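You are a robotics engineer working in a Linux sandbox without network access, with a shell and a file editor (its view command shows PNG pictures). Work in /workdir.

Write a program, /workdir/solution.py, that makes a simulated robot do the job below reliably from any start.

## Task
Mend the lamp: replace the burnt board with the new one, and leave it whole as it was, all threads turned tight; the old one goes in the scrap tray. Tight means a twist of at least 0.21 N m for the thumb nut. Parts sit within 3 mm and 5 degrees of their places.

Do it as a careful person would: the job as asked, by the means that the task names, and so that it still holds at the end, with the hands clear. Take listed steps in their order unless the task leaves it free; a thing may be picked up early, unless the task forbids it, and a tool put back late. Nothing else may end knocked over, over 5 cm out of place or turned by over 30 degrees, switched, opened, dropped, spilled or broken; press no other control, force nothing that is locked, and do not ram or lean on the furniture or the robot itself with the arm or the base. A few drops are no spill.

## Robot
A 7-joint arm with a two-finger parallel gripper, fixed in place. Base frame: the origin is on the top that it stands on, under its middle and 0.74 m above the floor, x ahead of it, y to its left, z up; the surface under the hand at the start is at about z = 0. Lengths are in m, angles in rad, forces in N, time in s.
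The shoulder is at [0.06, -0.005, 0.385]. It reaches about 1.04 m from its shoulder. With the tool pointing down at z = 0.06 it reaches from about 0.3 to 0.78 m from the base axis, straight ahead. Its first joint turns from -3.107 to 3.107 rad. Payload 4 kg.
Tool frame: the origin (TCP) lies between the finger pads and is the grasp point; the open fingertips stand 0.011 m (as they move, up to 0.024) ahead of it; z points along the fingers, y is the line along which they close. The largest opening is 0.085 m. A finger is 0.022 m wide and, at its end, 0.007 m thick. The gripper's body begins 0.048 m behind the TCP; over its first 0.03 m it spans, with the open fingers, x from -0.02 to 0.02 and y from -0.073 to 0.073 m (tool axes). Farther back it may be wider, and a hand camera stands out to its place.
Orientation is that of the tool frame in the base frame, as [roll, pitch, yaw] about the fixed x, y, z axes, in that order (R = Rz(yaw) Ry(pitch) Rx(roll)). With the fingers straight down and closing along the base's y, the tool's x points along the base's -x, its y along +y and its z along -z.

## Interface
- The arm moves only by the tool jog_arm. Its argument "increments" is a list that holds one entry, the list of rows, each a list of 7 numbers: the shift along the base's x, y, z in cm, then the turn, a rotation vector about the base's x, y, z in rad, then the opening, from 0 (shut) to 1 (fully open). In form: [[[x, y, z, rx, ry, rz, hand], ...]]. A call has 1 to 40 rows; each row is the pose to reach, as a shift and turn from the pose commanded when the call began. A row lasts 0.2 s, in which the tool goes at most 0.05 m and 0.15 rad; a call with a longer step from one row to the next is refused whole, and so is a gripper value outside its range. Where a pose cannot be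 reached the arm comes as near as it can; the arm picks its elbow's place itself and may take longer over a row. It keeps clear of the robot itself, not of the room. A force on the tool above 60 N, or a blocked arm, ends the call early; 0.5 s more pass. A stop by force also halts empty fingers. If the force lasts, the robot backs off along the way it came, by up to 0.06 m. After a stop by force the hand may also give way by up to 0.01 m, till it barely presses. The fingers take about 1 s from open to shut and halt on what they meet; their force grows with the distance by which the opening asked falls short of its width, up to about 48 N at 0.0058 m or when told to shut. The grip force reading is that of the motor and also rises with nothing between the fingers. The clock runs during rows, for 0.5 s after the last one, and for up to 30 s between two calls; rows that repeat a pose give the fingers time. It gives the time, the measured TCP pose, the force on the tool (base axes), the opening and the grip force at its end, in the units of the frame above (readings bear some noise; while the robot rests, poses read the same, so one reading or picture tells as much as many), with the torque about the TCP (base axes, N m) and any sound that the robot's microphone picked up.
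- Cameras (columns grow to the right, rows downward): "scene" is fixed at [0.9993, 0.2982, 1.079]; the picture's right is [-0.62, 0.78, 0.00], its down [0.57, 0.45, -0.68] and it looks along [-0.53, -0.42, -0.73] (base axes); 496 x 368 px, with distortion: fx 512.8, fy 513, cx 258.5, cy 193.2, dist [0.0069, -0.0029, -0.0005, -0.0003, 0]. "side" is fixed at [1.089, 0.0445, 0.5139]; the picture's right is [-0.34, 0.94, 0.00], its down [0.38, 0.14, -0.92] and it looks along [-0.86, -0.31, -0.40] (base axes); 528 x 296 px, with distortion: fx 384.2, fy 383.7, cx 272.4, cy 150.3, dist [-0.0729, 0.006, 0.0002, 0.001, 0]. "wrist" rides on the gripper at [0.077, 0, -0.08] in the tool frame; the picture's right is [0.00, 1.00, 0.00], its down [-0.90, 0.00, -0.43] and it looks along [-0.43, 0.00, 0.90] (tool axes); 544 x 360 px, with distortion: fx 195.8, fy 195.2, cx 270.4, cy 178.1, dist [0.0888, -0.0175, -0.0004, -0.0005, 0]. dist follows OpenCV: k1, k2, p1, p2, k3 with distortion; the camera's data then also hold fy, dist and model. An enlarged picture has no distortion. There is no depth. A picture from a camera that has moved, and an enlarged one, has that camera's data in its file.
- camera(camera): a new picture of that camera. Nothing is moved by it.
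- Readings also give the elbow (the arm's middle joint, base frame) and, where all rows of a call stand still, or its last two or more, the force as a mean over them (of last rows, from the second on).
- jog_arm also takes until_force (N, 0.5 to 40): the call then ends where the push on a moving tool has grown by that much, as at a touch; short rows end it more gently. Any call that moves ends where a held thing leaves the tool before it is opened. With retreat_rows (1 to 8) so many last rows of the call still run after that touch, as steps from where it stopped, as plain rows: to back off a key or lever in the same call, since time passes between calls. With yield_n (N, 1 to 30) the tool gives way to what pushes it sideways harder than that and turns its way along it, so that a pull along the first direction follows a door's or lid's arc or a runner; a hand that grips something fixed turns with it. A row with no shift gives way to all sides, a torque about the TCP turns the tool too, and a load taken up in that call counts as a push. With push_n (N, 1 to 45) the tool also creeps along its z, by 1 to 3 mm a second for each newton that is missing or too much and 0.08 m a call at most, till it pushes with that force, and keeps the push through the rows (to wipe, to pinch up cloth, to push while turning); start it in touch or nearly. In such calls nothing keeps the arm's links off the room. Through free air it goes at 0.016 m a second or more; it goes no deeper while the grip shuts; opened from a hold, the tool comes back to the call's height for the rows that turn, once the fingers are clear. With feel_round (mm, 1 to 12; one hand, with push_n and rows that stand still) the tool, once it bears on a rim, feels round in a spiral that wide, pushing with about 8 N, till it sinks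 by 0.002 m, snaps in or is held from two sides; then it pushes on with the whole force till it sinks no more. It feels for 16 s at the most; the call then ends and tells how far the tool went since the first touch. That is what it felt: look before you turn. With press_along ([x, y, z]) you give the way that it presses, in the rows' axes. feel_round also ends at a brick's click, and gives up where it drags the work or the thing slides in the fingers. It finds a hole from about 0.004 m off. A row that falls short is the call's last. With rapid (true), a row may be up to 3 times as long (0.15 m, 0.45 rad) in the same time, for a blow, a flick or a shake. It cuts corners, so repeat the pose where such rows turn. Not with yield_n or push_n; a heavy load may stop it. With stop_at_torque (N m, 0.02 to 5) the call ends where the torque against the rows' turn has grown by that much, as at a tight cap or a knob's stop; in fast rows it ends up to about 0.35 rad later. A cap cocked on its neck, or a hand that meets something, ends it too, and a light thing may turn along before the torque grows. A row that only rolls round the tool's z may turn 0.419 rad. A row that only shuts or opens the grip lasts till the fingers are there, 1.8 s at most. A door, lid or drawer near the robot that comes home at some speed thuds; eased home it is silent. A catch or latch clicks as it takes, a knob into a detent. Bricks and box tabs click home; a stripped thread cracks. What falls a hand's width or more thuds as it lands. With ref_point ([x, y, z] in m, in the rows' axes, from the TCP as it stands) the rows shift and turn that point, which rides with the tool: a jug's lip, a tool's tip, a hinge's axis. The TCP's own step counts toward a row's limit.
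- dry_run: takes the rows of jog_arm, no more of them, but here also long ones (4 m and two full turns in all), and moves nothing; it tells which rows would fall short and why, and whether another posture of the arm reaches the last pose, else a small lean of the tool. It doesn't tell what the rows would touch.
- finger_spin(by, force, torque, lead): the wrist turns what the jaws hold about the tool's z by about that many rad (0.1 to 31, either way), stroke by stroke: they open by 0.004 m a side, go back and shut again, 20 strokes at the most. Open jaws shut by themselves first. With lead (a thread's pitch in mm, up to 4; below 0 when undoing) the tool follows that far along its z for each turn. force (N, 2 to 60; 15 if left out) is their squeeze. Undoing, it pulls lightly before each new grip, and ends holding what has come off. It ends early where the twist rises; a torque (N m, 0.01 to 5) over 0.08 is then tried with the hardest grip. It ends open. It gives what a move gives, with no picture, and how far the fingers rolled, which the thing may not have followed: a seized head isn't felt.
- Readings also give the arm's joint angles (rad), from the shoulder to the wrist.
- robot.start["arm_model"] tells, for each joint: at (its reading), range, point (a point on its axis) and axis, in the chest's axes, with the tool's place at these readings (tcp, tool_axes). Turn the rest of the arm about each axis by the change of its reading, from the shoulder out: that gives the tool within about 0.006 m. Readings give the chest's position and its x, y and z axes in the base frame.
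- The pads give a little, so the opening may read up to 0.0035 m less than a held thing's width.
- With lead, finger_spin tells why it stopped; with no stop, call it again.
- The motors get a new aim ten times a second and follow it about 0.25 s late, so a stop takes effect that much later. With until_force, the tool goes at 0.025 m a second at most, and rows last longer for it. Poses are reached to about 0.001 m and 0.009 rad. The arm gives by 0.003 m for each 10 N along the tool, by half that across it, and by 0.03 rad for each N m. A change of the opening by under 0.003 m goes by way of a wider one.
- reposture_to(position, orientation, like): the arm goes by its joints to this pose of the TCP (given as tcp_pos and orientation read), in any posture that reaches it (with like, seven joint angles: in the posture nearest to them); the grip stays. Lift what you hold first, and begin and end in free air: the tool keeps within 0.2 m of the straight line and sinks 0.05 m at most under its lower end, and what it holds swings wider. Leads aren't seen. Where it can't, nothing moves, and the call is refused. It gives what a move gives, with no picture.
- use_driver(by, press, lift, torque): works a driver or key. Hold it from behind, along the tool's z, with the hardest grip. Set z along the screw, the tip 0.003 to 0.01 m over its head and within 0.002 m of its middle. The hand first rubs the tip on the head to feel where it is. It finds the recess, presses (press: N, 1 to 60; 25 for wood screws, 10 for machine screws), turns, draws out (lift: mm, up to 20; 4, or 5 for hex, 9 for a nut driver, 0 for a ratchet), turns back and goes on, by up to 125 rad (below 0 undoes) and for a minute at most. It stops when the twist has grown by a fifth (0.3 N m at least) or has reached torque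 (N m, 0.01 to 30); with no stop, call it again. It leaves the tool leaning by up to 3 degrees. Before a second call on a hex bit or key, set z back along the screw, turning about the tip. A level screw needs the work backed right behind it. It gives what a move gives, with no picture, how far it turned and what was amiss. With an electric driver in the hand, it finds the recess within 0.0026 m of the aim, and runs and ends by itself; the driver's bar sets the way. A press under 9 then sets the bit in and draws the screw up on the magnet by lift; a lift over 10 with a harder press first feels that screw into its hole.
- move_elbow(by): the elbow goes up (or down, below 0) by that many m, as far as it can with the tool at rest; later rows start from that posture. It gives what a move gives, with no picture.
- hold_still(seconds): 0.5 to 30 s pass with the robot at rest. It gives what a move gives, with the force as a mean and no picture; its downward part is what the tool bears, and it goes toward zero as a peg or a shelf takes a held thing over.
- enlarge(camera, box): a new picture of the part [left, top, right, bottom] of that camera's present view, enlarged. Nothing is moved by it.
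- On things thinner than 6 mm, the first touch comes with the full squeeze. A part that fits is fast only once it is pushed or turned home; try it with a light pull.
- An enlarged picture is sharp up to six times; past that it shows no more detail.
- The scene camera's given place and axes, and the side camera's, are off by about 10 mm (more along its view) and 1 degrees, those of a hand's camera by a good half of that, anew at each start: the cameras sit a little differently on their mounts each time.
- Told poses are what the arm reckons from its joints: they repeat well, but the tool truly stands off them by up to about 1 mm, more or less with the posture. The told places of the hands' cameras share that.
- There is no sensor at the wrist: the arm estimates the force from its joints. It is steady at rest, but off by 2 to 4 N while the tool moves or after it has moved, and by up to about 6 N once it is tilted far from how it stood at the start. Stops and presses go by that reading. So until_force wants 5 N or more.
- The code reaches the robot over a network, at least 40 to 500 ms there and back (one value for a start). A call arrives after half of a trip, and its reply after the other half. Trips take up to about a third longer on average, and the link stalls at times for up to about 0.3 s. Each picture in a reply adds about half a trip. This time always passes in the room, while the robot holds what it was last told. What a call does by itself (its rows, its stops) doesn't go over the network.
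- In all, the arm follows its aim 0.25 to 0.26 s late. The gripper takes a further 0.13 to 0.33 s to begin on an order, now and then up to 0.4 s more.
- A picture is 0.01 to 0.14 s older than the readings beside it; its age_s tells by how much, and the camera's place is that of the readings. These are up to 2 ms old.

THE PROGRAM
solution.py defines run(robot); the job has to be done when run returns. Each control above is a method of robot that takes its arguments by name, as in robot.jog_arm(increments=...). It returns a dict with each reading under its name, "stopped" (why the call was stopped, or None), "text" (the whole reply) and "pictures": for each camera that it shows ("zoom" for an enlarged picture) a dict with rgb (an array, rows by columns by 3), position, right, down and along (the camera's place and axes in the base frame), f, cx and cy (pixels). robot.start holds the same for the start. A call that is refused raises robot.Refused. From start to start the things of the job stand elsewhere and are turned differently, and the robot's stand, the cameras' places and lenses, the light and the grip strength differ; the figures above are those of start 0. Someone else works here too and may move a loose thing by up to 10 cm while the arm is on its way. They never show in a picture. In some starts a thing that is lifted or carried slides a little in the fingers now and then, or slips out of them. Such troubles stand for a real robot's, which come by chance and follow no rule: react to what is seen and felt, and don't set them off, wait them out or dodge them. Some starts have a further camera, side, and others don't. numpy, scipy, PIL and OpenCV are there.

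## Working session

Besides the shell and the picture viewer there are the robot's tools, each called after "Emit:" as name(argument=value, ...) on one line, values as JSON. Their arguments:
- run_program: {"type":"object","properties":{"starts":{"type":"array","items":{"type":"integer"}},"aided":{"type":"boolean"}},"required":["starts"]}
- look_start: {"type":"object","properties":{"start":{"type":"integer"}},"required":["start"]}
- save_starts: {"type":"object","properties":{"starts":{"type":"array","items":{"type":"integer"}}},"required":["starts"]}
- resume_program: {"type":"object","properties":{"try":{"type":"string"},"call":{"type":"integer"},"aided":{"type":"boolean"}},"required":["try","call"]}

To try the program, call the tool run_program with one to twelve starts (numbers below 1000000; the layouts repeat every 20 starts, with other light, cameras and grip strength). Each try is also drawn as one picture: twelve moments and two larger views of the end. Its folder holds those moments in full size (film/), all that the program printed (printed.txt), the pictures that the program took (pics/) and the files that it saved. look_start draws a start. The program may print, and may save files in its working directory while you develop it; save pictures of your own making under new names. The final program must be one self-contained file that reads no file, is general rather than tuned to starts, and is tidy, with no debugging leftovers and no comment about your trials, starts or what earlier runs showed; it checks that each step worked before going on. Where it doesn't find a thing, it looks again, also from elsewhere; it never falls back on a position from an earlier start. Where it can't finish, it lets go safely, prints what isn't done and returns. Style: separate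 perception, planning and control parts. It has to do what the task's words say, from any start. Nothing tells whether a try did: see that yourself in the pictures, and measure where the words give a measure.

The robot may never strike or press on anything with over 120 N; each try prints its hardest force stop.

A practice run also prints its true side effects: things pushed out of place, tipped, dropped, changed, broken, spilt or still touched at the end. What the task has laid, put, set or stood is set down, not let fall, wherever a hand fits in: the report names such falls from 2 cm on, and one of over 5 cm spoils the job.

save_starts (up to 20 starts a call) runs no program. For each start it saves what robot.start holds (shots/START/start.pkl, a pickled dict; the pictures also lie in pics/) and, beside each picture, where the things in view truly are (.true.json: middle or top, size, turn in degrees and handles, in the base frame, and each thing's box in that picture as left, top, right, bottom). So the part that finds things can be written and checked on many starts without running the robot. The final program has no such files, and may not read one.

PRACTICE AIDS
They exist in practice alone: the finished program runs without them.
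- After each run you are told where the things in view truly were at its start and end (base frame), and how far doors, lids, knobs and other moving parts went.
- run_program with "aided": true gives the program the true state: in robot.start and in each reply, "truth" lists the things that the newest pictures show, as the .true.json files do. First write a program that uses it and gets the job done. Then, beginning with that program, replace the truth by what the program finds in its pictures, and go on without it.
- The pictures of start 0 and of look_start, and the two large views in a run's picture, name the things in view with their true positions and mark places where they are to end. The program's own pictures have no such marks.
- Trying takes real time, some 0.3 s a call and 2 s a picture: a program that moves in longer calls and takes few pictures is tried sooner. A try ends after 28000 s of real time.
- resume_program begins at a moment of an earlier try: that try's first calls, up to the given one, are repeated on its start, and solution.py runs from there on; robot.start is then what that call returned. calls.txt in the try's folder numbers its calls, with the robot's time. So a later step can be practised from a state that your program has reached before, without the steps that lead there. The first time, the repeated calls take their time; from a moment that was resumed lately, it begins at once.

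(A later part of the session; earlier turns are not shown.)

```bash
cd /workdir && cat src/00_head.py src/10_models.py
```

```text
"""Mend the UV lamp: take it apart, swap the burnt board for the new one and build it up again.

Perception fits wire models of the parts to the wrist camera's pictures, planning picks grasps,
parking places and paths, control moves the arm, and the job strings the steps together.
Lengths are in metres and angles in radians; a pose is a 4 x 4 matrix in the base frame.
"""
import collections
import contextlib
import copy
import functools
import itertools

import cv2
import numpy as np
from scipy import ndimage
from scipy.spatial.transform import Rotation

MM = 0.001
DEG = np.pi / 180
X, Y, Z = np.eye(3)


class Trouble(Exception):
    """A step did not work out and may be tried again."""


class GiveUp(Exception):
    """The job cannot be finished."""


# ======================================================================================
# Geometry
# ======================================================================================

def turn(vector):
    return cv2.Rodrigues(np.asarray(vector, float))[0]


def turn_between(start, end):
    """The rotation vector, in base axes, that takes one pose's axes to another's."""
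    return Rotation.from_matrix(end[:3, :3] @ start[:3, :3].T).as_rotvec()


def pose(position=(0, 0, 0), rotation=np.eye(3)):
    result = np.eye(4)
    result[:3, :3], result[:3, 3] = rotation, position
    return result


def flat_pose(x, y, z, yaw):
    return pose((x, y, z), turn(Z * yaw))


def inverse(p):
    return pose(-p[:3, :3].T @ p[:3, 3], p[:3, :3].T)


def apply(p, points):
    return np.asarray(points) @ p[:3, :3].T + p[:3, 3]


def apply_all(poses, points):
    """The points as each of many poses carries them: poses x points x 3."""
    return np.asarray(points) @ poses[:, :3, :3].transpose(0, 2, 1) + poses[:, None, :3, 3]


def shifted(p, shift):
    return pose(p[:3, 3] + shift, p[:3, :3])


def at_height(p, z):
    return shifted(p, Z * (z - p[2, 3]))


def turned(p, vector, about=None):
    """The pose turned about base axes through a point (its own origin unless given)."""
    about = p[:3, 3] if about is None else np.asarray(about)
    rotation = turn(vector)
    return pose(about + rotation @ (p[:3, 3] - about), rotation @ p[:3, :3])


def moved(p, twist, axes):
    """The pose shifted by twist[:3] and turned on the spot by twist[3:], both in the given axes."""
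    return pose(p[:3, 3] + axes @ twist[:3], turn(axes @ twist[3:6]) @ p[:3, :3])


def moved_all(p, twists, axes):
    poses = np.tile(p, (len(twists), 1, 1))
    poses[:, :3, :3] = Rotation.from_rotvec(twists[:, 3:] @ axes.T).as_matrix() @ p[:3, :3]
    poses[:, :3, 3] += twists[:, :3] @ axes.T
    return poses


def unit(vector):
    return np.asarray(vector, float) / max(np.linalg.norm(vector), 1e-12)


def wrap(angle):
    return (angle + np.pi) % (2 * np.pi) - np.pi


def bearing(vector):
    return float(np.arctan2(vector[1], vector[0]))


def heading(angle):
    return np.array([np.cos(angle), np.sin(angle), 0.0])


def angle_between(a, b):
    return float(np.arccos(np.clip(unit(a) @ unit(b), -1, 1)))


def distance(a, b):
    return float(np.linalg.norm(a[:3, 3] - b[:3, 3]))


def box_corners(low, high):
    return np.array(list(itertools.product(*zip(low, high))), float)


def box_points(low, high, step):
    """A lattice that fills a box."""
    axes = [np.linspace(a, b, int(np.ceil(abs(b - a) / step)) + 1) for a, b in zip(low, high)]
    return np.stack(np.meshgrid(*axes, indexing="ij"), -1).reshape(-1, 3)


def box_distance(points, corners):
    """How far points lie outside an upright box; inside it, less than zero."""
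    beyond = np.maximum(corners.min(0) - points, points - corners.max(0))
    return np.linalg.norm(np.maximum(beyond, 0), axis=1) + np.minimum(beyond.max(1), 0)


def hand_pose(position, yaw, lean=0.0):
    """Fingers down, the camera's side towards yaw, the fingertips leaning that way by lean."""
    return pose(position, turn(Z * yaw) @ turn(-Y * lean) @ np.diag([1.0, -1.0, -1.0]))


# ======================================================================================
# The things: the lamp's parts, the tray and the hand
# ======================================================================================

BASE_HALF, TAB_HALF = np.array([0.105, 0.045, 0.055]), np.array([0.132, 0.014, 0.008])
STUD_X, STUD_TOP = 0.085, 0.115
PIN_X, PIN_TOP = 0.054, 0.063
TRAY_FLOOR, TRAY_WALL = 0.004, 0.006
NUT_HEAD, NUT_NECK = 13.85 * MM, -2.2 * MM
THREAD_PITCH, THREAD_TURNS = 1 * MM, 6
TIGHT_TORQUE = 0.21
FULL_OPENING = 0.085


class Wires:
    """Points along a thing's edges, each with its tangent and the normals of its two faces."""

    def __init__(self):
        self.rows = np.zeros((0, 4, 3))

    def line(self, start, end, face, other_face):
        start, end = np.asarray(start, float), np.asarray(end, float)
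        length = np.linalg.norm(end - start)
        count = max(2, int(length / (6 * MM if length > 0.06 else 2.5 * MM)))
        shares = (np.arange(count) + 1) / (count + 1)
        rows = [(start + s * (end - start), unit(end - start), face, other_face) for s in shares]
        self.rows = np.concatenate([self.rows, rows])
        return self

    def box(self, half):
        for along, a, b in ((X, Y, Z), (Y, Z, X), (Z, X, Y)):
            for i, j in itertools.product((-1, 1), repeat=2):
                self.line((i * a + j * b - along) * half, (i * a + j * b + along) * half, i * a, j * b)
        return self

    def ring(self, centre, radius, face, count, rim=False):
        """A circle round z: the rim of a cylinder, or else the mouth of a hole."""
        spokes = [heading(a) for a in np.arange(count) * 2 * np.pi / count]
        rows = [(np.add(centre, radius * s), np.cross(Z, s), face, s if rim else face) for s in spokes]
        self.rows = np.concatenate([self.rows, rows])
        return self

    def frame(self, half, face, rim=False):
        """A level rectangle with a corner at half: the rim of a block, or else a line on a face."""
        for out, along in ((X, Y), (-X, Y), (Y, X), (-Y, X)):
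            self.line((out - along + Z) * half, (out + along + Z) * half, face, out if rim else face)
        return self


class Shape:
    """A kind of thing, about the middle of its box: x along its length, z up.

    tint is its colour class, found at the points tinted; face is the class of the middle of its top.
    A plain box with no such face is reversible: it is the same upside down.
    """

    def __init__(self, size, tint, wires, tinted, solids=None, face=None):
        self.size, self.tint, self.wires, self.tinted, self.face = np.array(size), tint, wires.rows, tinted, face
        self.half = self.size / 2
        self.round, self.reversible = size[0] == size[1], solids is None and face is None
        self.solids = solids or [box_corners(-self.half, self.half)]
        self.corners = np.concatenate(self.solids)
        self.body = box_points(-self.half, self.half, 0.015)
        self.middle = box_points(self.half * (-0.6, -0.5, 1), self.half * (0.6, 0.5, 1), 0.012)
        fringe = self.half + 0.012
        self.fringe = np.array([fringe[0] * heading(a) for a in np.arange(12) * np.pi / 6]) if self.round else \
            border_points(fringe[0], fringe[1], 0.02)


def border_points(half_x, half_y, step):
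    points = box_points((-half_x, -half_y, 0), (half_x, half_y, 0), step)
    return points[np.isclose(np.abs(points[:, :2]), (half_x, half_y)).any(1)]


def end_points(start, end, half_y):
    points = box_points((start, -half_y, 0), (end, half_y, 0), 0.012)
    return np.concatenate([points, -points])


def bar_wires(half, hole_x, hole_radius):
    wires = Wires().box(half)
    for end, face in itertools.product((-1, 1), repeat=2):
        wires.ring((end * hole_x, 0, face * half[2]), hole_radius, face * Z, 10)
    return wires


def frame_shape(thickness, tint, opening_y):
    """A bar with an oblong opening and a hole for each stud."""
    half = np.array([0.098, 0.024, thickness / 2])
    wires = bar_wires(half, STUD_X, 4 * MM)
    for face in (-1, 1):
        wires.frame((0.06, opening_y, face * half[2]), face * Z)
    return Shape(2 * half, tint, wires, np.concatenate([border_points(0.093, 0.0195, 0.02), end_points(0.07, 0.07, 0.008)]))


def board_shape(face):
    """A copper block with a hole for each pin and the circuit on its top."""
    half = np.array([0.065, 0.018, 0.009])
    wires = bar_wires(half, PIN_X, 3.2 * MM).frame((0.049, 0.016, half[2]), Z)
    return Shape(2 * half, "copper", wires, end_points(0.055, 0.061, 0.012) + 4 * MM * Z, face=face)


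def shield_shape():
    """A plate with a skirt down each long side."""
    half, wall = np.array([0.105, 0.029, 0.007]), 4 * MM
    under, inner = half[2] - wall, half[1] - wall
    wires = Wires()
    for s in (-1, 1):
        for z, face in ((half[2], Z), (-half[2], -Z)):
            wires.line((-half[0], s * half[1], z), (half[0], s * half[1], z), face, s * Y)
        for z, face in ((half[2], Z), (under, -Z)):
            wires.line((s * half[0], -inner, z), (s * half[0], inner, z), face, s * X)
            wires.ring((s * STUD_X, 0, z), 4 * MM, face, 10)
    solids = [box_corners((-half[0], -half[1], under), half)]
    solids += [box_corners((-half[0], s * inner, -half[2]), (half[0], s * half[1], under)) for s in (-1, 1)]
    return Shape(2 * half, "amber", wires, border_points(0.099, 0.022, 0.022) + under * Z, solids)


def nut_shape():
    """A knurled head on a short collar."""
    head, collar, top, neck = NUT_HEAD, 7 * MM, 10 * MM, NUT_NECK
    wires = Wires().ring(top * Z, head - 0.3 * MM, Z, 40, rim=True).ring(neck * Z, head, -Z, 40, rim=True)
    wires.ring(top * Z, 3.2 * MM, Z, 24).ring(-top * Z, 3.2 * MM, -Z, 24).ring(-top * Z, collar, -Z, 16, rim=True)
    spokes = np.array([heading(a) for a in np.arange(8) * np.pi / 4])
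    solids = [np.concatenate([spokes * r + Z * z for z in span]) for r, span in ((head, (neck, top)), (collar, (-top, neck)))]
    return Shape((0.028, 0.028, 0.02), "black", wires, solids[0] * (0.75, 0.75, 0.8), solids)


def tray_shape():
    half = np.array([0.095, 0.055, 0.015])
    solids = [box_corners(-half, (half[0], half[1], TRAY_FLOOR - half[2]))]
    for out, along in ((X, Y), (-X, Y), (Y, X), (-Y, X)):
        solids.append(box_corners((out - along - Z) * half - TRAY_WALL * out, (out + along + Z) * half))
    wires = Wires().frame(half - (2.3 * MM, 2.3 * MM, 0), Z, rim=True)
    return Shape(2 * half, "red", wires, border_points(0.083, 0.043, 0.02) + 8 * MM * Z, solids)


NEW_BOARD, BURNT_BOARD = board_shape("circuit"), board_shape("scorched")
REFLECTOR, WINDOW = frame_shape(0.014, "metal", 0.0115), frame_shape(0.012, "blue", 0.015)
SHIELD, NUT, TRAY = shield_shape(), nut_shape(), tray_shape()

# Height of each part's middle in the lamp as built.
SEAT_HEIGHT = {NEW_BOARD: 0.064, BURNT_BOARD: 0.064, REFLECTOR: 0.080, WINDOW: 0.093, SHIELD: 0.096, NUT: 0.113}

# What stays on the bench when the lamp is apart: base, tabs and studs.
BASE_SOLIDS = [box_corners(half * (-1, -1, 0), half) for half in (BASE_HALF, TAB_HALF)]
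BASE_SOLIDS += [box_corners((x - 8 * MM, -8 * MM, 0), (x + 8 * MM, 8 * MM, STUD_TOP)) for x in (-STUD_X, STUD_X)]

# The robot's own stand, with the distance that the arm keeps from it: plate, mast and the arm's column.
STAND_SOLIDS = [box_corners((-0.12, -0.139, 0), (0.129, 0.229, 0.11)), box_corners((-0.095, 0.115, 0), (-0.005, 0.205, 1)),
                box_corners((0, -0.065, 0), (0.12, 0.055, 0.5))]


class Thing:
    """A loose thing: where it was last seen, its seat in the lamp and its parking spot."""

    def __init__(self, name, shape, place=None):
        self.name, self.shape, self.pose, self.seat, self.spot = name, shape, place, None, None
        self.lost, self.handled = place is None, False

    def seated(self):
        """Whether the part is in its place in the lamp; a nut may still stand at the top of its thread."""
        if self.seat is None or self.lost:
            return False
        offset = inverse(self.seat) @ self.pose
        slack = THREAD_TURNS * THREAD_PITCH if self.shape.round else 0
        return (np.linalg.norm(offset[:2, 3]) < 2.5 * MM and -3 * MM < offset[2, 3] < slack + 3 * MM
                and offset[2, 2] > np.cos(5 * DEG) and (self.shape.round or abs(offset[0, 0]) > np.cos(3 * DEG)))

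    def on_its_face(self):
        """Whether it is a bar that lies upside down."""
        return not self.shape.round and self.pose[2, 2] < -0.7

    def solids(self, place=None):
        return [apply(self.pose if place is None else place, solid) for solid in self.shape.solids]


def fingertip_reach(opening):
    """How far the fingertips stand ahead of the TCP; they swing forward as the fingers close."""
    swing = opening / 0.1143 - 0.094
    return 0.011 + 0.055 * (np.sqrt(1 - swing ** 2) - 0.76)


def finger_solids(opening):
    """Convex pieces, in the tool frame, that cover the fingers and the palm."""
    gap, tip = opening / 2, fingertip_reach(opening)
    solids = [box_corners((-0.02, -0.035, -0.1), (0.02, 0.035, -0.056))]
    for side in (np.array([1, 1, 1]), np.array([1, -1, 1])):
        pad = box_corners((-0.011, gap, tip - 0.04), (0.011, gap + 0.007, tip))
        backing = box_corners((-0.011, gap + 0.004, tip - 0.04), (0.011, gap + 0.014, tip - 0.012))
        joint = box_corners((-0.016, gap + 0.001, tip - 0.055), (0.016, gap + 0.022, tip - 0.043))
        knuckle = box_corners((-0.02, 0.01, -0.1), (0.02, 0.06, -0.075))
        solids += [np.concatenate([pad, backing]) * side, np.concatenate([joint, knuckle]) * side]
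    return solids


@functools.lru_cache(None)
def hand_points(opening):
    """Points, in the tool frame, on the parts of the hand that could meet something."""
    gap, tip = opening / 2, fingertip_reach(opening)
    finger = np.concatenate([box_points((-0.011, gap, tip), (0.011, gap + 0.008, tip), 0.011),
                             box_points((-0.011, gap, tip - 0.026), (0.011, gap + 0.015, tip - 0.013), 0.015),
                             box_points((-0.017, gap, tip - 0.043), (0.017, gap + 0.026, tip - 0.043), 0.017)])
    palm = box_points((-0.02, -0.073, -0.064), (0.02, 0.073, -0.048), 0.02)
    body = [0.046 * heading(a) - depth * Z for a in np.arange(16) * np.pi / 8 for depth in (0.08, 0.095, 0.11, 0.13, 0.15, 0.2, 0.3)]
    camera = box_points((0.06, -0.03, -0.14), (0.105, 0.03, -0.06), 0.03)
    plug = box_points((-0.065, -0.025, -0.15), (-0.065, 0.025, -0.105), 0.025)
    return np.concatenate([finger, finger * (1, -1, 1), palm, body, camera, plug])
```

```bash
cd /workdir && cat src/20_vision.py src/25_colour.py
```

```text
# ======================================================================================
# Perception: pictures and edge fitting
# ======================================================================================

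def sample(image, pixels):
    """The image's values at (column, row) positions of any leading shape, interpolated."""
    flat = np.nan_to_num(pixels.reshape(-1, 2), nan=-1.0).astype(np.float32)
    count = len(flat)
    grid = np.resize(flat, (count // 1024 + 1, 1024, 2))
    values = cv2.remap(image, grid, None, cv2.INTER_LINEAR, borderMode=cv2.BORDER_CONSTANT)
    return values.reshape(-1, *image.shape[2:])[:count].reshape(pixels.shape[:-1] + image.shape[2:])


class View:
    """One picture with its camera. told is the camera's pose as reported, pose the best estimate.

    Edges are sought in steps of grain pixels, so that a close-up is searched about as far as a plain picture.
    """

    def __init__(self, picture, tone=None):
        self.rgb = picture["rgb"].astype(np.float32)
        self.shades = 220 * np.sqrt(self.rgb / 128 + 0.08)
        self.tone = bench_tone(self.rgb) if tone is None else tone
        self.classes = {name: image.astype(np.float32) for name, image in colour_classes(self.rgb, self.tone).items()}
        self.focal = np.array([picture["f"], picture.get("fy", picture["f"])])
        self.centre = np.array([picture["cx"], picture["cy"]])
        self.dist = np.array(picture.get("dist", np.zeros(5)), float)
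        axes = np.array([picture["right"], picture["down"], picture["along"]]).T
        self.told = pose(picture["position"], Rotation.from_matrix(axes).as_matrix())
        self.pose = self.told
        self.grain = max(1.0, self.focal[0] / 300)
        self.open = np.ones(self.rgb.shape[:2], np.float32)

    def project(self, points, camera=None):
        """Pixels of base-frame points; points behind or far beside the camera fall off the picture."""
        camera = self.pose if camera is None else camera
        local = (np.asarray(points) - camera[:3, 3]) @ camera[:3, :3]
        depth = np.maximum(local[..., 2], 1e-3)
        x, y = local[..., 0] / depth, local[..., 1] / depth
        square = np.minimum(x * x + y * y, 3.0)
        k1, k2, p1, p2, k3 = self.dist
        radial = 1 + square * (k1 + square * (k2 + square * k3))
        u = x * radial + 2 * p1 * x * y + p2 * (square + 2 * x * x)
        v = y * radial + p1 * (square + 2 * y * y) + 2 * p2 * x * y
        pixels = np.clip(np.stack([u, v], -1) * self.focal + self.centre, -5000, 5000)
        return np.where(local[..., 2:] > 1e-3, pixels, -5000.0)

    def rays(self, pixels):
        """Directions, in the base frame, in which these pixels look."""
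        matrix = np.array([[self.focal[0], 0, self.centre[0]], [0, self.focal[1], self.centre[1]], [0, 0, 1]])
        flat = cv2.undistortPoints(np.asarray(pixels, float).reshape(-1, 1, 2), matrix, self.dist)[:, 0]
        return np.column_stack([flat, np.ones(len(flat))]) @ self.pose[:3, :3].T

    def on_level(self, pixels, z):
        """Where the pixels' rays reach a height."""
        rays, eye = self.rays(pixels), self.pose[:3, 3]
        return eye + rays * ((z - eye[2]) / np.minimum(rays[:, 2], -1e-3))[:, None]

    def paint(self, solids):
        """The mask of convex solids, given by their corners in the base frame."""
        mask = np.zeros(self.rgb.shape[:2], np.uint8)
        for corners in solids:
            pairs = np.array(list(itertools.combinations(corners, 2))) if len(corners) <= 16 else None
            points = corners if pairs is None else np.concatenate([corners, pairs.mean(1)])
            ahead = (points - self.pose[:3, 3]) @ self.pose[:3, 2] > 5 * MM
            if ahead.sum() >= 3:
                hull = cv2.convexHull(np.round(self.project(points[ahead]) * 8).astype(np.int32))
                cv2.fillConvexPoly(mask, hull, 1, shift=3)
        return mask

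    def without(self, solids):
        """The same view with these solids masked out."""
        view = copy.copy(self)
        view.open = self.open * (1 - cv2.dilate(self.paint(solids), np.ones((7, 7), np.uint8)))
        return view

    def shows(self, pixels):
        return sample(self.open, pixels) > 0.99


# The mix of red, green and blue that rises from a part's surroundings into the part.
TINT_MIX = {"amber": (1, -0.3, -0.7), "copper": (1, -0.2, -0.8), "blue": (-1, 0.2, 0.8), "red": (1, -0.8, -0.2)}


def visible_wires(shape, place, view, camera=None):
    """The wire points that face the camera: their indices, pixels, normals and whether they are outline.

    The normals lie in the picture; on the outline they point away from the part.
    """
    camera = view.pose if camera is None else camera
    points, tangents, faces, others = shape.wires.transpose(1, 0, 2)
    sight = apply(inverse(place), camera[:3, 3]) - points
    sight /= np.linalg.norm(sight, axis=1, keepdims=True)
    facing, other_facing = (sight * faces).sum(1), (sight * others).sum(1)
    outline = (facing > 0) != (other_facing > 0)
    visible = outline | (np.minimum(facing, other_facing) > 0.25)
    if shape.round:
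        run = (NUT_NECK - points[:, 2]) / (sight[:, 2] + 1e-9)
        under_head = np.linalg.norm((points + run[:, None] * sight)[:, :2], axis=1) < NUT_HEAD + 1 * MM
        visible &= ~((points[:, 2] < NUT_NECK - 1 * MM) & (run > 0) & under_head)
    index = np.flatnonzero(visible)
    pixels, along, out = (view.project(apply(place, points[index] + step), camera)
                          for step in (0, MM * tangents[index], MM * (faces + others)[index]))
    along -= pixels
    normals = along[:, ::-1] * (1, -1) / np.maximum(np.linalg.norm(along, axis=1, keepdims=True), 1e-6)
    normals *= np.where(((out - pixels) * normals).sum(1) < 0, -1, 1)[:, None]
    shown = view.shows(pixels + 2 * normals) & view.shows(pixels - 2 * normals)
    return index[shown], pixels[shown], normals[shown], outline[index][shown]


def search_edges(view, shape, pixels, normals, outline, reach):
    """For each wire point, the offset (in grains) along its normal to the likeliest edge, and that edge's contrast."""
    step = 0.5
    offsets = np.arange(-reach - 1, reach + 1.01, step)
    spots = pixels[:, None] + view.grain * offsets[None, :, None] * normals[:, None]
    colours = sample(view.shades, spots)
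    slope = colours[:, 2:] - colours[:, :-2]
    contrast = np.linalg.norm(slope, axis=2)
    if shape.tint in TINT_MIX and shape is not BURNT_BOARD:
        inward = -slope @ np.array(TINT_MIX[shape.tint], np.float32)
        contrast = np.where(outline[:, None], contrast * np.clip(0.25 + 3 * inward / (contrast + 2), 0.25, 1), contrast)
    shown = view.shows(spots)
    contrast = contrast * (shown[:, 2:] & shown[:, :-2])
    before, middle, after = contrast[:, :-2], contrast[:, 1:-1], contrast[:, 2:]
    offsets = offsets[2:-2]
    peaks = np.sqrt(middle) * ((middle >= before) & (middle >= after)) * np.exp(-0.5 * (offsets / reach) ** 2)
    rows, best = np.arange(len(pixels)), peaks.argmax(1)
    a, b, c = before[rows, best], middle[rows, best], after[rows, best]
    fine = np.clip(0.5 * (a - c) / np.minimum(a - 2 * b + c, -1e-3), -0.5, 0.5)
    return offsets[best] + step * fine, b * (peaks[rows, best] > 0)


def wire_weights(shape, index, outline):
    """What each wire point counts among the edges that run along a part and among those across it."""
    along = np.abs(shape.wires[index, 1, 0]) > 0.75
    return np.column_stack([along, ~along]) * np.where(outline, 1.0, 0.3)[:, None]


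def edge_support(items):
    """How well wire models lie on edges, from 0 to 1; items lists (view, camera pose, shape, shape's pose).

    The few edges that run across a part count as much as the many that run along it.
    """
    hits, counts = np.zeros(2), np.zeros(2)
    for view, camera, shape, place in items:
        index, pixels, normals, outline = visible_wires(shape, place, view, camera)
        if len(index):
            offset, contrast = search_edges(view, shape, pixels, normals, outline, 2)
            weights = wire_weights(shape, index, outline)
            hits, counts = hits + (ramp(np.abs(offset), 1.4, 0.6) * ramp(contrast, 3, 7)) @ weights, counts + weights.sum(0)
    return float(np.sqrt(np.prod(hits / np.maximum(counts, 7))))


def fit_edges(scene, spread, reaches):
    """Finds the parameters that lay the wire models on the pictures' edges.

    scene(parameters) lists (view, camera pose, shape, shape's pose); the parameters start at zero and
    are expected within spread. Returns them with the support that the edges give them.
    """
    spread, scaled = np.asarray(spread, float), np.zeros(len(spread))
    for reach in reaches:
        matches = []
        for number, (view, camera, shape, place) in enumerate(scene(scaled * spread)):
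            index, pixels, normals, outline = visible_wires(shape, place, view, camera)
            if len(index):
                offset, contrast = search_edges(view, shape, pixels, normals, outline, reach)
                weight = ramp(contrast, 3, 15) * np.where(outline, 1.0, 0.4)
                normals = normals / view.grain
                matches.append((number, shape.wires[index, 0], normals, (pixels * normals).sum(1) + offset, weight))
        if not matches:
            break

        def misfit(values):
            items = scene(values * spread)
            return np.concatenate([(items[n][0].project(apply(items[n][3], points), items[n][1]) * normals).sum(1) - goal
                                   for n, points, normals, goal, _ in matches])

        weights = np.concatenate([match[4] for match in matches])
        residual = misfit(scaled)
        slopes = np.stack([(misfit(scaled + 1e-3 * e) - residual) / 1e-3 for e in np.eye(len(scaled))], 1)
        change = np.zeros(len(scaled))
        for softness in np.geomspace(reach, max(0.25 * reach, 0.4), 5):
            trust = weights / (1 + ((residual + slopes @ change) / softness) ** 2) ** 2
            weighted = slopes * trust[:, None]
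            change = -np.linalg.solve(weighted.T @ slopes + np.eye(len(scaled)), weighted.T @ residual + scaled)
        scaled = scaled + change
    return scaled * spread, edge_support(scene(scaled * spread))


def edge_scores(shape, place, others, views):
    """A quick rating of many poses close to one pose, by the contrast across their wires."""
    sums, counts = np.zeros((len(others), 2)), np.zeros(2)
    for view in views:
        index, _, normals, outline = visible_wires(shape, place, view)
        if len(index):
            pixels = view.project(apply_all(others, shape.wires[index, 0]))
            inner, outer = (pixels + side * view.grain * normals for side in (-1.2, 1.2))
            contrast = np.linalg.norm(sample(view.shades, inner) - sample(view.shades, outer), axis=2)
            contrast *= view.shows(inner) & view.shows(outer)
            weights = wire_weights(shape, index, outline)
            sums, counts = sums + (contrast / (contrast + 15)) @ weights, counts + weights.sum(0)
    return np.sqrt(np.prod(sums / np.maximum(counts, 7), axis=1))


def fit_pose(shape, guess, views, spread, axes):
    """Refines a thing's pose; spread says how far it may shift along and turn about the axes.

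    Where the plain fit is weak, it is started again from the best of many poses round it.
    """
    def fit(start, reaches):
        twist, support = fit_edges(lambda t: [(v, v.pose, shape, moved(start, t, axes)) for v in views], spread, reaches)
        return moved(start, twist, axes), support

    place, support = fit(guess, (6, 4, 3, 2, 2))
    if support < 0.9:
        scatter = spread * ((1, 1, 1, 1, 1, 0) if shape.round else (2, 0.05, 1.3, 0.3, 1.7, 0.05))
        twists = np.random.default_rng(0).normal(size=(2500, 6)) * scatter
        others = moved_all(place, twists, axes)
        scores = edge_scores(shape, place, others, views)
        for _ in range(3):
            best = scores.argmax()
            other, other_support = fit(others[best], (3, 2, 2))
            if other_support > support + 0.03:
                place, support = other, other_support
            scores[np.linalg.norm((twists - twists[best]) * (1, 1, 1, 0.05, 0.05, 0.05), axis=1) < 3 * MM] = 0
    return place, support


def calibrate(views, guess):
    """The closed lamp's pose and the wrist camera's error on its mount, from views all round it.

    Returns them with the support that the edges give them.
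    """
    def fit(lamp):
        def unpack(values):
            return moved(lamp, np.r_[values[:3], 0, 0, values[3]], np.eye(3)), pose(values[4:7], turn(values[7:]))

        def scene(values):
            place, error = unpack(values)
            things = [(SHIELD, place @ pose(Z * SEAT_HEIGHT[SHIELD]))]
            things += [(NUT, place @ pose((s * STUD_X, 0, SEAT_HEIGHT[NUT]))) for s in (-1, 1)]
            return [(view, view.told @ error, *thing) for view in views for thing in things]

        spread = [0.02, 0.02, 0.3 * MM, 5 * DEG] + [6 * MM] * 3 + [0.7 * DEG] * 3
        values, support = fit_edges(scene, spread, (12, 10, 8, 6, 4, 3, 2, 2, 1.5))
        return (*unpack(values), support)

    return max((fit(guess @ pose(X * shift)) for shift in np.arange(-3, 4) * 0.012), key=lambda result: result[2])


# ======================================================================================
# Perception: colours, searching and the lie of the bench
# ======================================================================================

def ramp(value, zero, one):
    return np.clip((value - zero) / (one - zero), 0, 1)


def log_colours(rgb):
    """Redness and blueness against green, and lightness, all as logarithms."""
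    smooth = cv2.GaussianBlur(rgb, (0, 0), 0.8) + 4
    return np.log(smooth[..., 0] / smooth[..., 1]), np.log(smooth[..., 2] / smooth[..., 1]), np.log(smooth.mean(2))


def bench_tone(rgb):
    """The bench's log colour: the bluest of the common greys in a wide picture."""
    red, blue, light = log_colours(rgb)
    lit = light > np.log(45)
    counts, reds, blues = np.histogram2d(red[lit], blue[lit], bins=40, range=[[-0.28, 0.12], [-0.18, 0.22]])
    counts = ndimage.gaussian_filter(counts, 1.5, mode="constant")
    peaks = np.argwhere((counts == ndimage.maximum_filter(counts, 5)) & (counts >= 0.15 * counts.max()))
    i, j = max(peaks, key=lambda peak: peak[1] - peak[0])
    near = lit & (np.hypot(red - reds[i] - 0.005, blue - blues[j] - 0.005) < 0.04)
    return np.array([np.median(c[near]) for c in (red, blue, light)]) if near.any() else np.array([0, 0, np.log(128)])


def colour_classes(rgb, tone):
    """How much each pixel belongs to each class of colour, judged against the bench's tone."""
    red, blue, light = (channel - float(level) for channel, level in zip(log_colours(rgb), tone))
    glare = ramp(light, 0.3, 0.45) * ramp(red - blue, 0.06, 0.12)
    grey = ramp(red - blue, 0.07, 0.13) * ramp(red, 0.32, 0.22) * ramp(blue, -0.45, -0.33)
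    green = ramp(red, 0.09, 0.03) * ramp(blue, -0.11, -0.19)
    return {
        "bench": ramp(np.abs(red - blue), 0.115, 0.075) * ramp(np.abs(red + blue), 0.13, 0.08) * ramp(light, -1.1, -0.8),
        "floor": ramp(red, 0.13, 0.08) * ramp(blue, -0.2, -0.26) * ramp(light, -1.1, -0.8),
        "amber": np.maximum(ramp(red, 0.45, 0.7) * ramp(blue, -0.45, -0.75), 0.3 * glare),
        "copper": ramp(red, 0.17, 0.3) * ramp(blue, -0.16, -0.3) * ramp(blue, -1.4, -1.0) * ramp(red + blue, 0.75, 0.5),
        "red": ramp(red, 0.45, 0.7) * ramp(blue, -0.5, -0.3),
        "blue": ramp(blue - red, 0.15, 0.3),
        "metal": np.maximum(grey * ramp(light, -1.6, -1.2), glare),
        "black": np.maximum(grey * ramp(light, -0.2, -0.45), ramp(light, -0.8, -1.1) * ramp(np.abs(red), 0.45, 0.3)),
        "circuit": np.maximum(green, 0.8 * glare),
        "scorched": np.maximum(ramp(red - blue, 0.2, 0.35) * (1 - green), np.maximum(ramp(light, -0.8, -1.1), 0.6 * glare)),
    }


def likeness(shape, places, views, apart=True):
    """How well each of these poses (n x 4 x 4) of a shape explains the views' colours, up to 1.

    With apart, the colour must also end where the shape does.
    """
    def mean(view, name, points):
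        pixels = view.project(apply_all(places, points))
        seen = sample(view.open, pixels)
        return (sample(view.classes[name], pixels) * seen).sum(1) / (seen.sum(1) + 1e-6), seen.mean(1)

    total, weight = 0.0, 0.0
    for view in views:
        inside, seen = mean(view, shape.tint, shape.tinted)
        if shape.face:
            shows_face = ((view.pose[:3, 3] - places[:, :3, 3]) * places[:, :3, 2]).sum(1) > 0.03
            middle = np.where(shows_face, mean(view, shape.face, shape.middle)[0], mean(view, shape.tint, shape.middle)[0])
            inside = np.sqrt(inside * middle)
        if apart:
            inside = inside * (1 - mean(view, shape.tint, shape.fringe)[0]) * (0.8 + 0.2 * mean(view, "bench", shape.fringe)[0])
        total, weight = total + seen ** 2 * inside, weight + seen ** 2
    return total / np.maximum(weight, 0.7 if apart else 0.15)


def resting_height(shape, attitude):
    return -(shape.corners @ attitude[2]).min()


def hunches(shape, views, attitude, level, count=6000):
    """Poses at a given attitude and height that each lay one tinted point on a pixel of that tint."""
    random, found = np.random.default_rng(1), []
    for view in views:
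        pixels = np.argwhere(view.classes[shape.tint] * view.open > 0.6)[:, ::-1]
        if len(pixels):
            places = np.tile(np.eye(4), (count, 1, 1))
            places[:, :3, :3] = Rotation.from_rotvec(np.outer(random.uniform(-np.pi, np.pi, count), Z)).as_matrix() @ attitude
            anchors = np.einsum("nij,nj->ni", places[:, :3, :3], random.choice(shape.tinted, count))
            places[:, :3, 3] = view.on_level(random.choice(pixels, count), level + anchors[:, 2]) - anchors
            places[:, 2, 3] = level
            found.append(places)
    return np.concatenate(found) if found else np.zeros((0, 4, 4))


def polish(shape, place, views, spread, axes=np.eye(3), rounds=7):
    """Climbs to the likeliest pose nearby; spread is per shift along and turn about the axes."""
    random, centre, spread = np.random.default_rng(2), np.zeros(6), np.asarray(spread, float)
    for _ in range(rounds):
        twists = centre + random.normal(size=(200, 6)) * spread
        elite = twists[np.argsort(-likeness(shape, moved_all(place, twists, axes), views))[:20]]
        centre, spread = elite.mean(0), 0.8 * elite.std(0) + 0.2 * spread
    place = moved(place, centre, axes)
    return place, float(likeness(shape, place[None], views)[0])


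def search(shape, views, level=None, attitude=np.eye(3), allowed=None, count=3):
    """The likeliest few places of a shape that lies level, as (pose, likeness), the best first."""
    level = resting_height(shape, attitude) if level is None else level
    places = hunches(shape, views, attitude, level)
    places = places[np.linalg.norm(places[:, :2, 3], axis=1) < 1.2]
    places = places[allowed(places[:, :3, 3])] if allowed else places
    scores = likeness(shape, places, views) if len(places) else np.zeros(0)
    found = []
    while len(found) < count and len(scores) and scores.max() > 0.1:
        best = places[scores.argmax()]
        found.append(polish(shape, best, views, [6 * MM, 6 * MM, 0, 0, 0, 6 * DEG]))
        scores[np.linalg.norm(places[:, :3, 3] - best[:3, 3], axis=1) < 0.6 * shape.size[0] + 0.01] = 0
    return sorted(found, key=lambda item: -item[1])


class Terrain:
    """Heights over the bench. Whatever a ray crosses on its way to the bench or the floor is free."""

    CELL, CORNER, CELLS, TALL = 5 * MM, np.array([-0.5, -1.0]), 400, 0.29

    def __init__(self):
        steps = np.arange(self.CELLS) * self.CELL
        self.points = np.stack(np.meshgrid(steps + self.CORNER[0], steps + self.CORNER[1], [0.0], indexing="ij"), -1)[:, :, 0]
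        self.height = np.full((self.CELLS,) * 2, self.TALL, np.float32)
        self.bench = np.zeros(self.height.shape, bool)

    def at(self, grid, points):
        cells = np.clip(np.rint((points[..., :2] - self.CORNER) / self.CELL).astype(int), 0, self.CELLS - 1)
        return grid[cells[..., 0], cells[..., 1]]

    def footprint(self, corners, margin=0.0):
        mask = np.zeros(self.height.shape, np.uint8)
        outline = cv2.convexHull(np.rint((corners[:, 1::-1] - self.CORNER[::-1]) / self.CELL * 8).astype(np.int32))
        cv2.fillConvexPoly(mask, outline, 1, shift=3)
        if margin:
            cv2.polylines(mask, [outline], True, 1, int(round(2 * margin / self.CELL)), shift=3)
        return mask > 0

    def carve(self, view):
        def solid_area(name):
            mask = (cv2.GaussianBlur(view.classes[name], (0, 0), 1.5) > 0.5).astype(np.uint8)
            mask = cv2.morphologyEx(mask, cv2.MORPH_CLOSE, np.ones((5, 5), np.uint8))
            return cv2.morphologyEx(mask, cv2.MORPH_OPEN, np.ones((7, 7), np.uint8))

        bench, floor = solid_area("bench"), solid_area("floor")
        ground = cv2.morphologyEx(bench | floor, cv2.MORPH_CLOSE, np.ones((5, 5), np.uint8))
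        ground, bench = (cv2.erode(mask * view.open, np.ones((3, 3), np.uint8)) for mask in (ground, bench))
        eye = view.pose[:3, 3]
        sideways = np.linalg.norm(self.points[..., :2] - eye[:2], axis=2)
        for level in np.arange(0, min(self.TALL, eye[2] - 0.05), 0.01):
            cells = np.nonzero((self.height > level) & (sideways < 1.3 * (eye[2] - level)))
            free = sample(ground, view.project(self.points[cells] + level * Z)) > 0.99
            self.height[cells[0][free], cells[1][free]] = level
        cells = np.nonzero(sideways < 1.3 * eye[2])
        self.bench[cells] |= sample(bench, view.project(self.points[cells])) > 0.99

    def explain(self, corners):
        """Takes a known thing out of the heights: its model stands in for it."""
        under = self.footprint(corners)
        beside = self.footprint(corners, 0.02) & (self.height < corners[:, 2].max() + 0.03)
        self.height[under | beside] = 0
        self.bench |= under | beside

    def block(self, corners, height):
        """Enters something that was felt but not seen."""
        under = self.footprint(corners)
        self.height[under] = np.maximum(self.height[under], height)

    def surface(self, solids):
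        """The heights, widened by a cell, with these known solids on them."""
        grid = ndimage.maximum_filter(self.height, 3)
        for corners in solids:
            under = self.footprint(corners)
            grid[under] = np.maximum(grid[under], corners[:, 2].max())
        return grid
```

```bash
cd /workdir && cat src/30_recognise.py src/50_control.py src/60_scout.py
```

```text
# ======================================================================================
# Perception: telling where a thing is
# ======================================================================================

WRIST_MOUNT = pose((0.077, 0, -0.08), turn(-Y * 0.446) @ turn(Z * np.pi / 2))
UPRIGHT, ON_RIM, ON_SIDE, UPSIDE_DOWN = (turn(X * angle * DEG) for angle in (0, 49, 90, 180))

# How far a fit may shift and turn a thing: level on the bench, lying anyhow, and between the fingers.
LEVEL = np.array([8 * MM, 8 * MM, 0.1 * MM, 0.05 * DEG, 0.05 * DEG, 5 * DEG])
FREE = np.array([4 * MM, 4 * MM, 3 * MM, 3 * DEG, 3 * DEG, 3 * DEG])
GRIPPED = np.array([4 * MM, 0.3 * MM, 3 * MM, 0.2 * DEG, 4 * DEG, 0.3 * DEG])

Sighting = collections.namedtuple("Sighting", "pose quality")
SURE, LIKELY = 0.6, 0.45


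def examine(shape, guess, views, spread, axes=None):
    """Fits a guess to the edges and rates the outcome by edges and colour, from 0 to 1."""
    axes = turn(Z * bearing(guess[:3, 0])) if axes is None else axes
    place, support = fit_pose(shape, guess, views, spread, axes)
    colour = likeness(shape, place[None], views, apart=False)[0]
    return Sighting(place, support * float(ramp(colour, 0.1, 0.6)))


def rests_on_bench(shape, place):
    return abs(place[2, 3] - resting_height(shape, place[:3, :3])) < 1 * MM and (
        shape.round or np.abs(place[2, :3]).max() > np.cos(1 * DEG))


def confirm(shape, expected, views, level):
    """Looks for a thing just where it is expected; level says that its height and tilt should be as expected."""
    sighting = examine(shape, expected, views, LEVEL if level else FREE / 2)
    if sighting.quality < 0.75:
        other = examine(shape, expected, views, FREE)
        sighting = other if other.quality > sighting.quality + 0.15 else sighting
    return sighting


def attitudes(shape):
    """The ways in which a thing can lie on the bench and be told apart."""
    if shape is TRAY:
        return [UPRIGHT]
    if shape.round:
        return [UPRIGHT, ON_SIDE, UPSIDE_DOWN, ON_RIM]
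    return [UPRIGHT, ON_SIDE] if shape.reversible else [UPRIGHT, ON_SIDE, UPSIDE_DOWN]


def find_flat(shape, views, allowed):
    """Sightings of a thing that lies on the bench where allowed(positions) holds."""
    return [examine(shape, place, views, LEVEL)
            for attitude in attitudes(shape) for place, _ in search(shape, views, None, attitude, allowed, 2)]


def find_propped(shape, views, allowed):
    """Sightings of a thing that leans on something or lies on it."""
    sightings = []
    for attitude, level in itertools.product(attitudes(shape), (0.018, 0.04, 0.068, 0.095, 0.12)):
        for place, _ in search(shape, views, level, attitude, allowed, 1):
            place, score = polish(shape, place, views, [0.008, 0.008, 0.012, 0.25, 0.25, 0.1], rounds=10)
            if score > 0.25:
                place, quality = examine(shape, examine(shape, place, views, 2 * FREE).pose, views, FREE)
                sightings.append(Sighting(place, 0.92 * quality))
    return sightings


def find_in_hand(shape, expected, view, tool):
    """Looks for a held thing, which may have slid along the pads or swung between them."""
    axes, spread = tool[:3, :3], GRIPPED * (1, 1, 0.6, 1, 0.1, 1) if shape.round else GRIPPED
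    sighting = examine(shape, expected, [view], spread, axes)
    if sighting.quality < 0.7:
        other = examine(shape, polish(shape, expected, [view], 3 * GRIPPED, axes)[0], [view], spread, axes)
        sighting = other if other.quality > sighting.quality + 0.1 else sighting
    return sighting


class Cameras:
    """Takes pictures, with the wrist camera's calibration applied and the fingers masked out."""

    def __init__(self, robot):
        self.robot, self.mount_error, self.tone = robot, np.eye(4), None
        self.fixed = [name for name in robot.start["pictures"] if name != "wrist"]

    def wrist_view(self, picture, opening):
        view = View(picture, self.tone)
        view.pose = view.told @ self.mount_error
        return view.without([apply(view.told @ inverse(WRIST_MOUNT), solid) for solid in finger_solids(opening)])

    def wrist(self, opening):
        self.latest = self.wrist_view(self.robot.camera(camera="wrist")["pictures"]["wrist"], opening)
        return self.latest

    def close_up(self, points, opening):
        """An enlarged wrist picture round some points, from where the latest one was taken."""
        height, width = self.latest.open.shape
        pixels = self.latest.project(points)
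        middle, half = pixels.mean(0), max(np.ptp(pixels, axis=0).max() * 0.6 + 20, 55) * np.array([1.4, 1])
        low = np.clip(middle - half, 0, np.maximum((width, height) - 2 * half, 0))
        box = [int(v) for v in np.r_[low, np.minimum(low + 2 * half, (width, height))]]
        return self.wrist_view(self.robot.enlarge(camera="wrist", box=box)["pictures"]["zoom"], opening)

    def room(self):
        return [View(self.robot.camera(camera=name)["pictures"][name]) for name in self.fixed]


# ======================================================================================
# Control
# ======================================================================================

class Arm:
    """Moves the arm through poses and keeps its latest readings."""

    ROW_TIME, MOST_ROWS = 0.2, 38

    def __init__(self, robot):
        self.robot = robot
        self.read(robot.start)
        self.opening = min(self.width, FULL_OPENING)

    def read(self, reply):
        self.tool = pose(reply["tcp_pos"], Rotation.from_euler("xyz", reply["orientation"]).as_matrix())
        self.width, self.joints = reply["gripper_width"], np.array(reply["joint angles"])
        self.force, self.moment = np.array(reply["force"]), np.array(reply["moment"])
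        return reply["stopped"]

    def jog(self, twists, **options):
        """Runs rows of (shift, turn) from the commanded pose. Returns whether a stop asked for came."""
        rows = [[*(100 * float(v) for v in t[:3]), *(float(v) for v in t[3:]), float(self.opening / FULL_OPENING)] for t in twists]
        try:
            stopped = self.read(self.robot.jog_arm(increments=[rows], **options))
        except self.robot.Refused as refusal:
            raise Trouble(f"a move was refused: {refusal}")
        if stopped and "left the tool" in stopped:
            raise Trouble("the thing slipped out of the fingers")
        if stopped and not options:
            raise Trouble(f"the arm was stopped: {stopped}")
        return bool(stopped)

    def follow(self, poses, speed=0.15, **options):
        """Goes through the poses in straight steps; the last row is repeated so that the arm is at rest."""
        steps, previous = [], self.tool
        for goal in poses:
            shift, swing = goal[:3, 3] - previous[:3, 3], turn_between(previous, goal)
            count = int(max(np.linalg.norm(shift) / (speed * self.ROW_TIME), np.linalg.norm(swing) / 0.125)) + 1
            steps += [moved(previous, np.r_[shift, swing] * (k + 1) / count, np.eye(3)) for k in range(count)]
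            previous = goal
        while steps:
            twists = [np.r_[step[:3, 3] - self.tool[:3, 3], turn_between(self.tool, step)] for step in steps[:self.MOST_ROWS]]
            count = next((k for k, twist in enumerate(twists) if k and np.linalg.norm(twist[3:]) > 2.8), len(twists))
            if np.linalg.norm(twists[0][:3]) > 0.048 or np.linalg.norm(twists[0][3:]) > 0.148:
                raise Trouble("the arm fell short of its path")
            if self.jog(twists[:count] + [twists[count - 1]], **options):
                return True
            steps = steps[count:]
        return False

    def error(self, goal):
        """How far the tool is off a pose, as the shift of a point a bar's half length from the TCP."""
        return distance(self.tool, goal) + 0.08 * np.linalg.norm(turn_between(self.tool, goal))

    def settle(self, goal, tolerance=0.4 * MM):
        for _ in range(3):
            if self.error(goal) > tolerance:
                self.follow([goal], 0.08)
        if self.error(goal) > 5 * MM:
            raise Trouble("the arm does not reach its aim")

    def shift(self, vector, speed=0.08, **options):
        return self.follow([shifted(self.tool, vector)], speed, **options)

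    def feel(self, vector, force=6.0):
        """Moves slowly till the tool meets something. Returns whether it did."""
        return self.shift(vector, 0.02, until_force=force)

    def set_opening(self, opening):
        if abs(opening - self.opening) > 1e-4:
            self.opening = opening
            self.jog([np.zeros(6)] * 2)

    def clamped(self):
        """Whether the fingers have shut on something."""
        return self.opening == 0 and self.width > 0.008

    def roll(self, angle, rise=0.0, step=0.3, **options):
        """Turns about the upright through the TCP, anticlockwise from above."""
        count = int(abs(angle) / step) + 1
        return self.jog([np.r_[0, 0, rise, 0, 0, angle] * (k + 1) / count for k in range(count)], **options)

    def strain(self, angle):
        """Turns a little about the upright and stays there. Returns the moment about it."""
        self.jog([np.r_[0, 0, 0, 0, 0, angle]] * 3)
        return self.moment[2]

    def feel_round(self, width):
        """Spirals the held part on what it bears on till it sinks."""
        self.jog([np.zeros(6)] * 3, push_n=10, feel_round=width / MM, press_along=[0, 0, -1])

    def reposture(self, goal):
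        angles = Rotation.from_matrix(goal[:3, :3]).as_euler("xyz")
        try:
            self.read(self.robot.reposture_to(position=goal[:3, 3].tolist(), orientation=angles.tolist(),
                                              like=[float(q) for q in posture(goal)]))
        except self.robot.Refused as refusal:
            raise Trouble(f"the arm cannot change its posture: {refusal}")

    def askew(self):
        """Turning the hand swings the elbow aside; this tells whether it has strayed by more than that."""
        return abs(self.joints[2] + 0.45 * polar(self.tool)[3]) > 0.8 or abs(self.joints[4]) > 1.7


# ======================================================================================
# Skills: getting about and finding things
# ======================================================================================

class Scout:
    """Moves the hand over the bench and finds things on it."""

    def __init__(self, robot):
        self.arm, self.cameras, self.plan = Arm(robot), Cameras(robot), Planner()
        self.held, self.grip = None, None

    def travel(self, goal):
        """Goes to a tool pose: up as far as needed, round, and down."""
        arm, body = self.arm, hand_points(round(self.arm.width, 3))
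        if self.held:
            body = np.concatenate([body, apply(self.grip, self.held.shape.body)])
        if arm.error(goal) > 0.01:
            route = self.plan.route(arm.tool, goal, body, self.held)
            arm.follow(route[:1] + route + route[-1:], 0.14 if self.held else 0.2)
        arm.follow([goal], 0.1)

    def go(self, goal):
        """Travels to a tool pose; with an empty hand, a posture that has strayed is first set right."""
        if not self.held and self.arm.askew():
            above = overhead(self.arm.tool)
            with contextlib.suppress(Trouble):
                self.travel(above)
            with contextlib.suppress(Trouble):
                if self.arm.tool[2, 3] > SAFE_HEIGHT - 0.03:
                    self.arm.reposture(above)
        self.travel(goal)

    def look(self):
        """A wrist picture; with an empty hand it also adds to the map."""
        view = self.cameras.wrist(self.arm.width)
        if not self.held and self.plan.lamp is not None:
            self.plan.terrain.carve(view)
        return view

    def look_at(self, target, yaw, away):
        """Goes to look at a point, coming nearer as the map shows room for it."""
        self.arm.set_opening(FULL_OPENING)
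        view = None
        for _ in range(4):
            goal = self.plan.viewpoint(target, yaw, away)
            if view is not None and distance(goal, pose(target)) > distance(self.arm.tool, pose(target)) - 0.02:
                break
            self.go(goal)
            view = self.look()
        return view

    def detail(self, shape, centre, view):
        """The view itself, or a close-up round a point for a small thing."""
        return self.cameras.close_up(shape.corners + centre, self.arm.width) if shape.round else view

    def confirm(self, thing, view):
        """Looks for a thing just where it should be."""
        views = [self.detail(thing.shape, thing.pose[:3, 3], view)]
        if not thing.handled:
            return examine(thing.shape, thing.pose, views, LEVEL)
        level = thing.pose[2, 2] > np.cos(0.2 * DEG) or rests_on_bench(thing.shape, thing.pose)
        return confirm(thing.shape, thing.pose, views, level and not (thing.shape.round and thing.seated()))

    def accept(self, thing, sighting):
        """Takes a sighting as the thing's pose, keeping its ends as they were."""
        place = sighting.pose
        if thing.shape.reversible and place[2, 2] < 0:
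            place = place @ pose(rotation=UPSIDE_DOWN)
        if thing.pose is not None and place[:3, 0] @ thing.pose[:3, 0] < 0:
            place = place @ pose(rotation=turn(Z * np.pi))
        thing.pose, thing.lost = place, False
        if rests_on_bench(thing.shape, place):
            self.plan.terrain.explain(apply(place, thing.shape.corners))

    def sightings(self, thing, views, allowed):
        """Where the views suggest that a thing lies, the likeliest first."""
        def possible(found):
            return [sighting for sighting in found if self.plan.could_rest(thing, sighting.pose)]

        lamp = self.plan.lamp_solids(thing)
        found = possible(find_flat(thing.shape, [view.without(lamp) for view in views], allowed))
        if thing.handled and not any(sighting.quality > 0.85 for sighting in found):
            found += possible(find_propped(thing.shape, views, allowed))
        if thing.seat is not None:
            found.append(examine(thing.shape, thing.seat, views, FREE))
        overturned = 1.0 if thing.handled else 0.65
        return sorted(found, key=lambda sighting: -sighting.quality * (1 if sighting.pose[2, 2] > 0.7 else overturned))

    def study(self, thing, target, close):
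        """Looks at a place from three sides, widely or from close by, and returns the sightings of a thing."""
        views, away = [], 0.11 if close and thing.shape is not TRAY else 0.22
        for swing in np.array([1.2, 0, -1.2]) * (1 if polar(self.arm.tool)[3] > 0 else -1):
            with contextlib.suppress(Trouble):
                view = self.look_at(target, azimuth(target) + swing, away)
                views.append(self.detail(thing.shape, target, view) if close else view)
        return self.sightings(thing, views, self.plan.elsewhere(thing, target, 0.1 if close else 0.6)) if views else []

    def stations(self, thing):
        """Places to search round: where the thing was, where the fixed cameras point, and all along the bench."""
        if thing.pose is not None:
            yield thing.pose[:3, 3] * (1, 1, 0)
        allowed = self.plan.elsewhere(thing, self.plan.lamp[:3, 3], 0.8, mapped=False)
        hints = [hint for view in self.cameras.room() for hint in search(thing.shape, [view], allowed=allowed, count=1)]
        yield from (place[:3, 3] for place, score in sorted(hints, key=lambda hint: -hint[1]) if score > 0.45)
        yield from apply(self.plan.lamp, [(x, 0, 0) for x in (0, -0.3, 0.3)])

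    def hunt(self, thing):
        """Searches for a thing, and follows up the best leads from close by."""
        runner_up = Sighting(None, 0.0)
        for station in self.stations(thing):
            visited = []
            for lead in self.study(thing, station, close=False):
                if lead.quality > 0.2 and len(visited) < 3 and all(distance(lead.pose, p) > 0.04 for p in visited):
                    visited.append(lead.pose)
                    for sighting in self.study(thing, lead.pose[:3, 3], close=True)[:1]:
                        if sighting.quality > SURE:
                            return self.accept(thing, sighting)
                        runner_up = max(runner_up, sighting, key=lambda s: s.quality)
        if runner_up.quality < LIKELY:
            raise GiveUp(f"the {thing.name} is nowhere to be seen")
        self.accept(thing, runner_up)

    def locate(self, thing):
        """Measures a thing from close by, searching for it if it is not where it should be."""
        if not thing.lost:
            centre = thing.pose[:3, 3]
            along = self.plan.lamp[:3, 0] if thing.shape.round else thing.pose[:3, 0]
            for swing in (0, -0.8 * np.sign(wrap(outward(bearing(along), centre) - azimuth(centre)) + 1e-6)):
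                view = self.look_at(centre, outward(bearing(along), centre) + swing, 0.16 if thing.shape is TRAY else 0.1)
                sighting = self.confirm(thing, view)
                if sighting.quality > SURE:
                    return self.accept(thing, sighting)
        self.hunt(thing)
```

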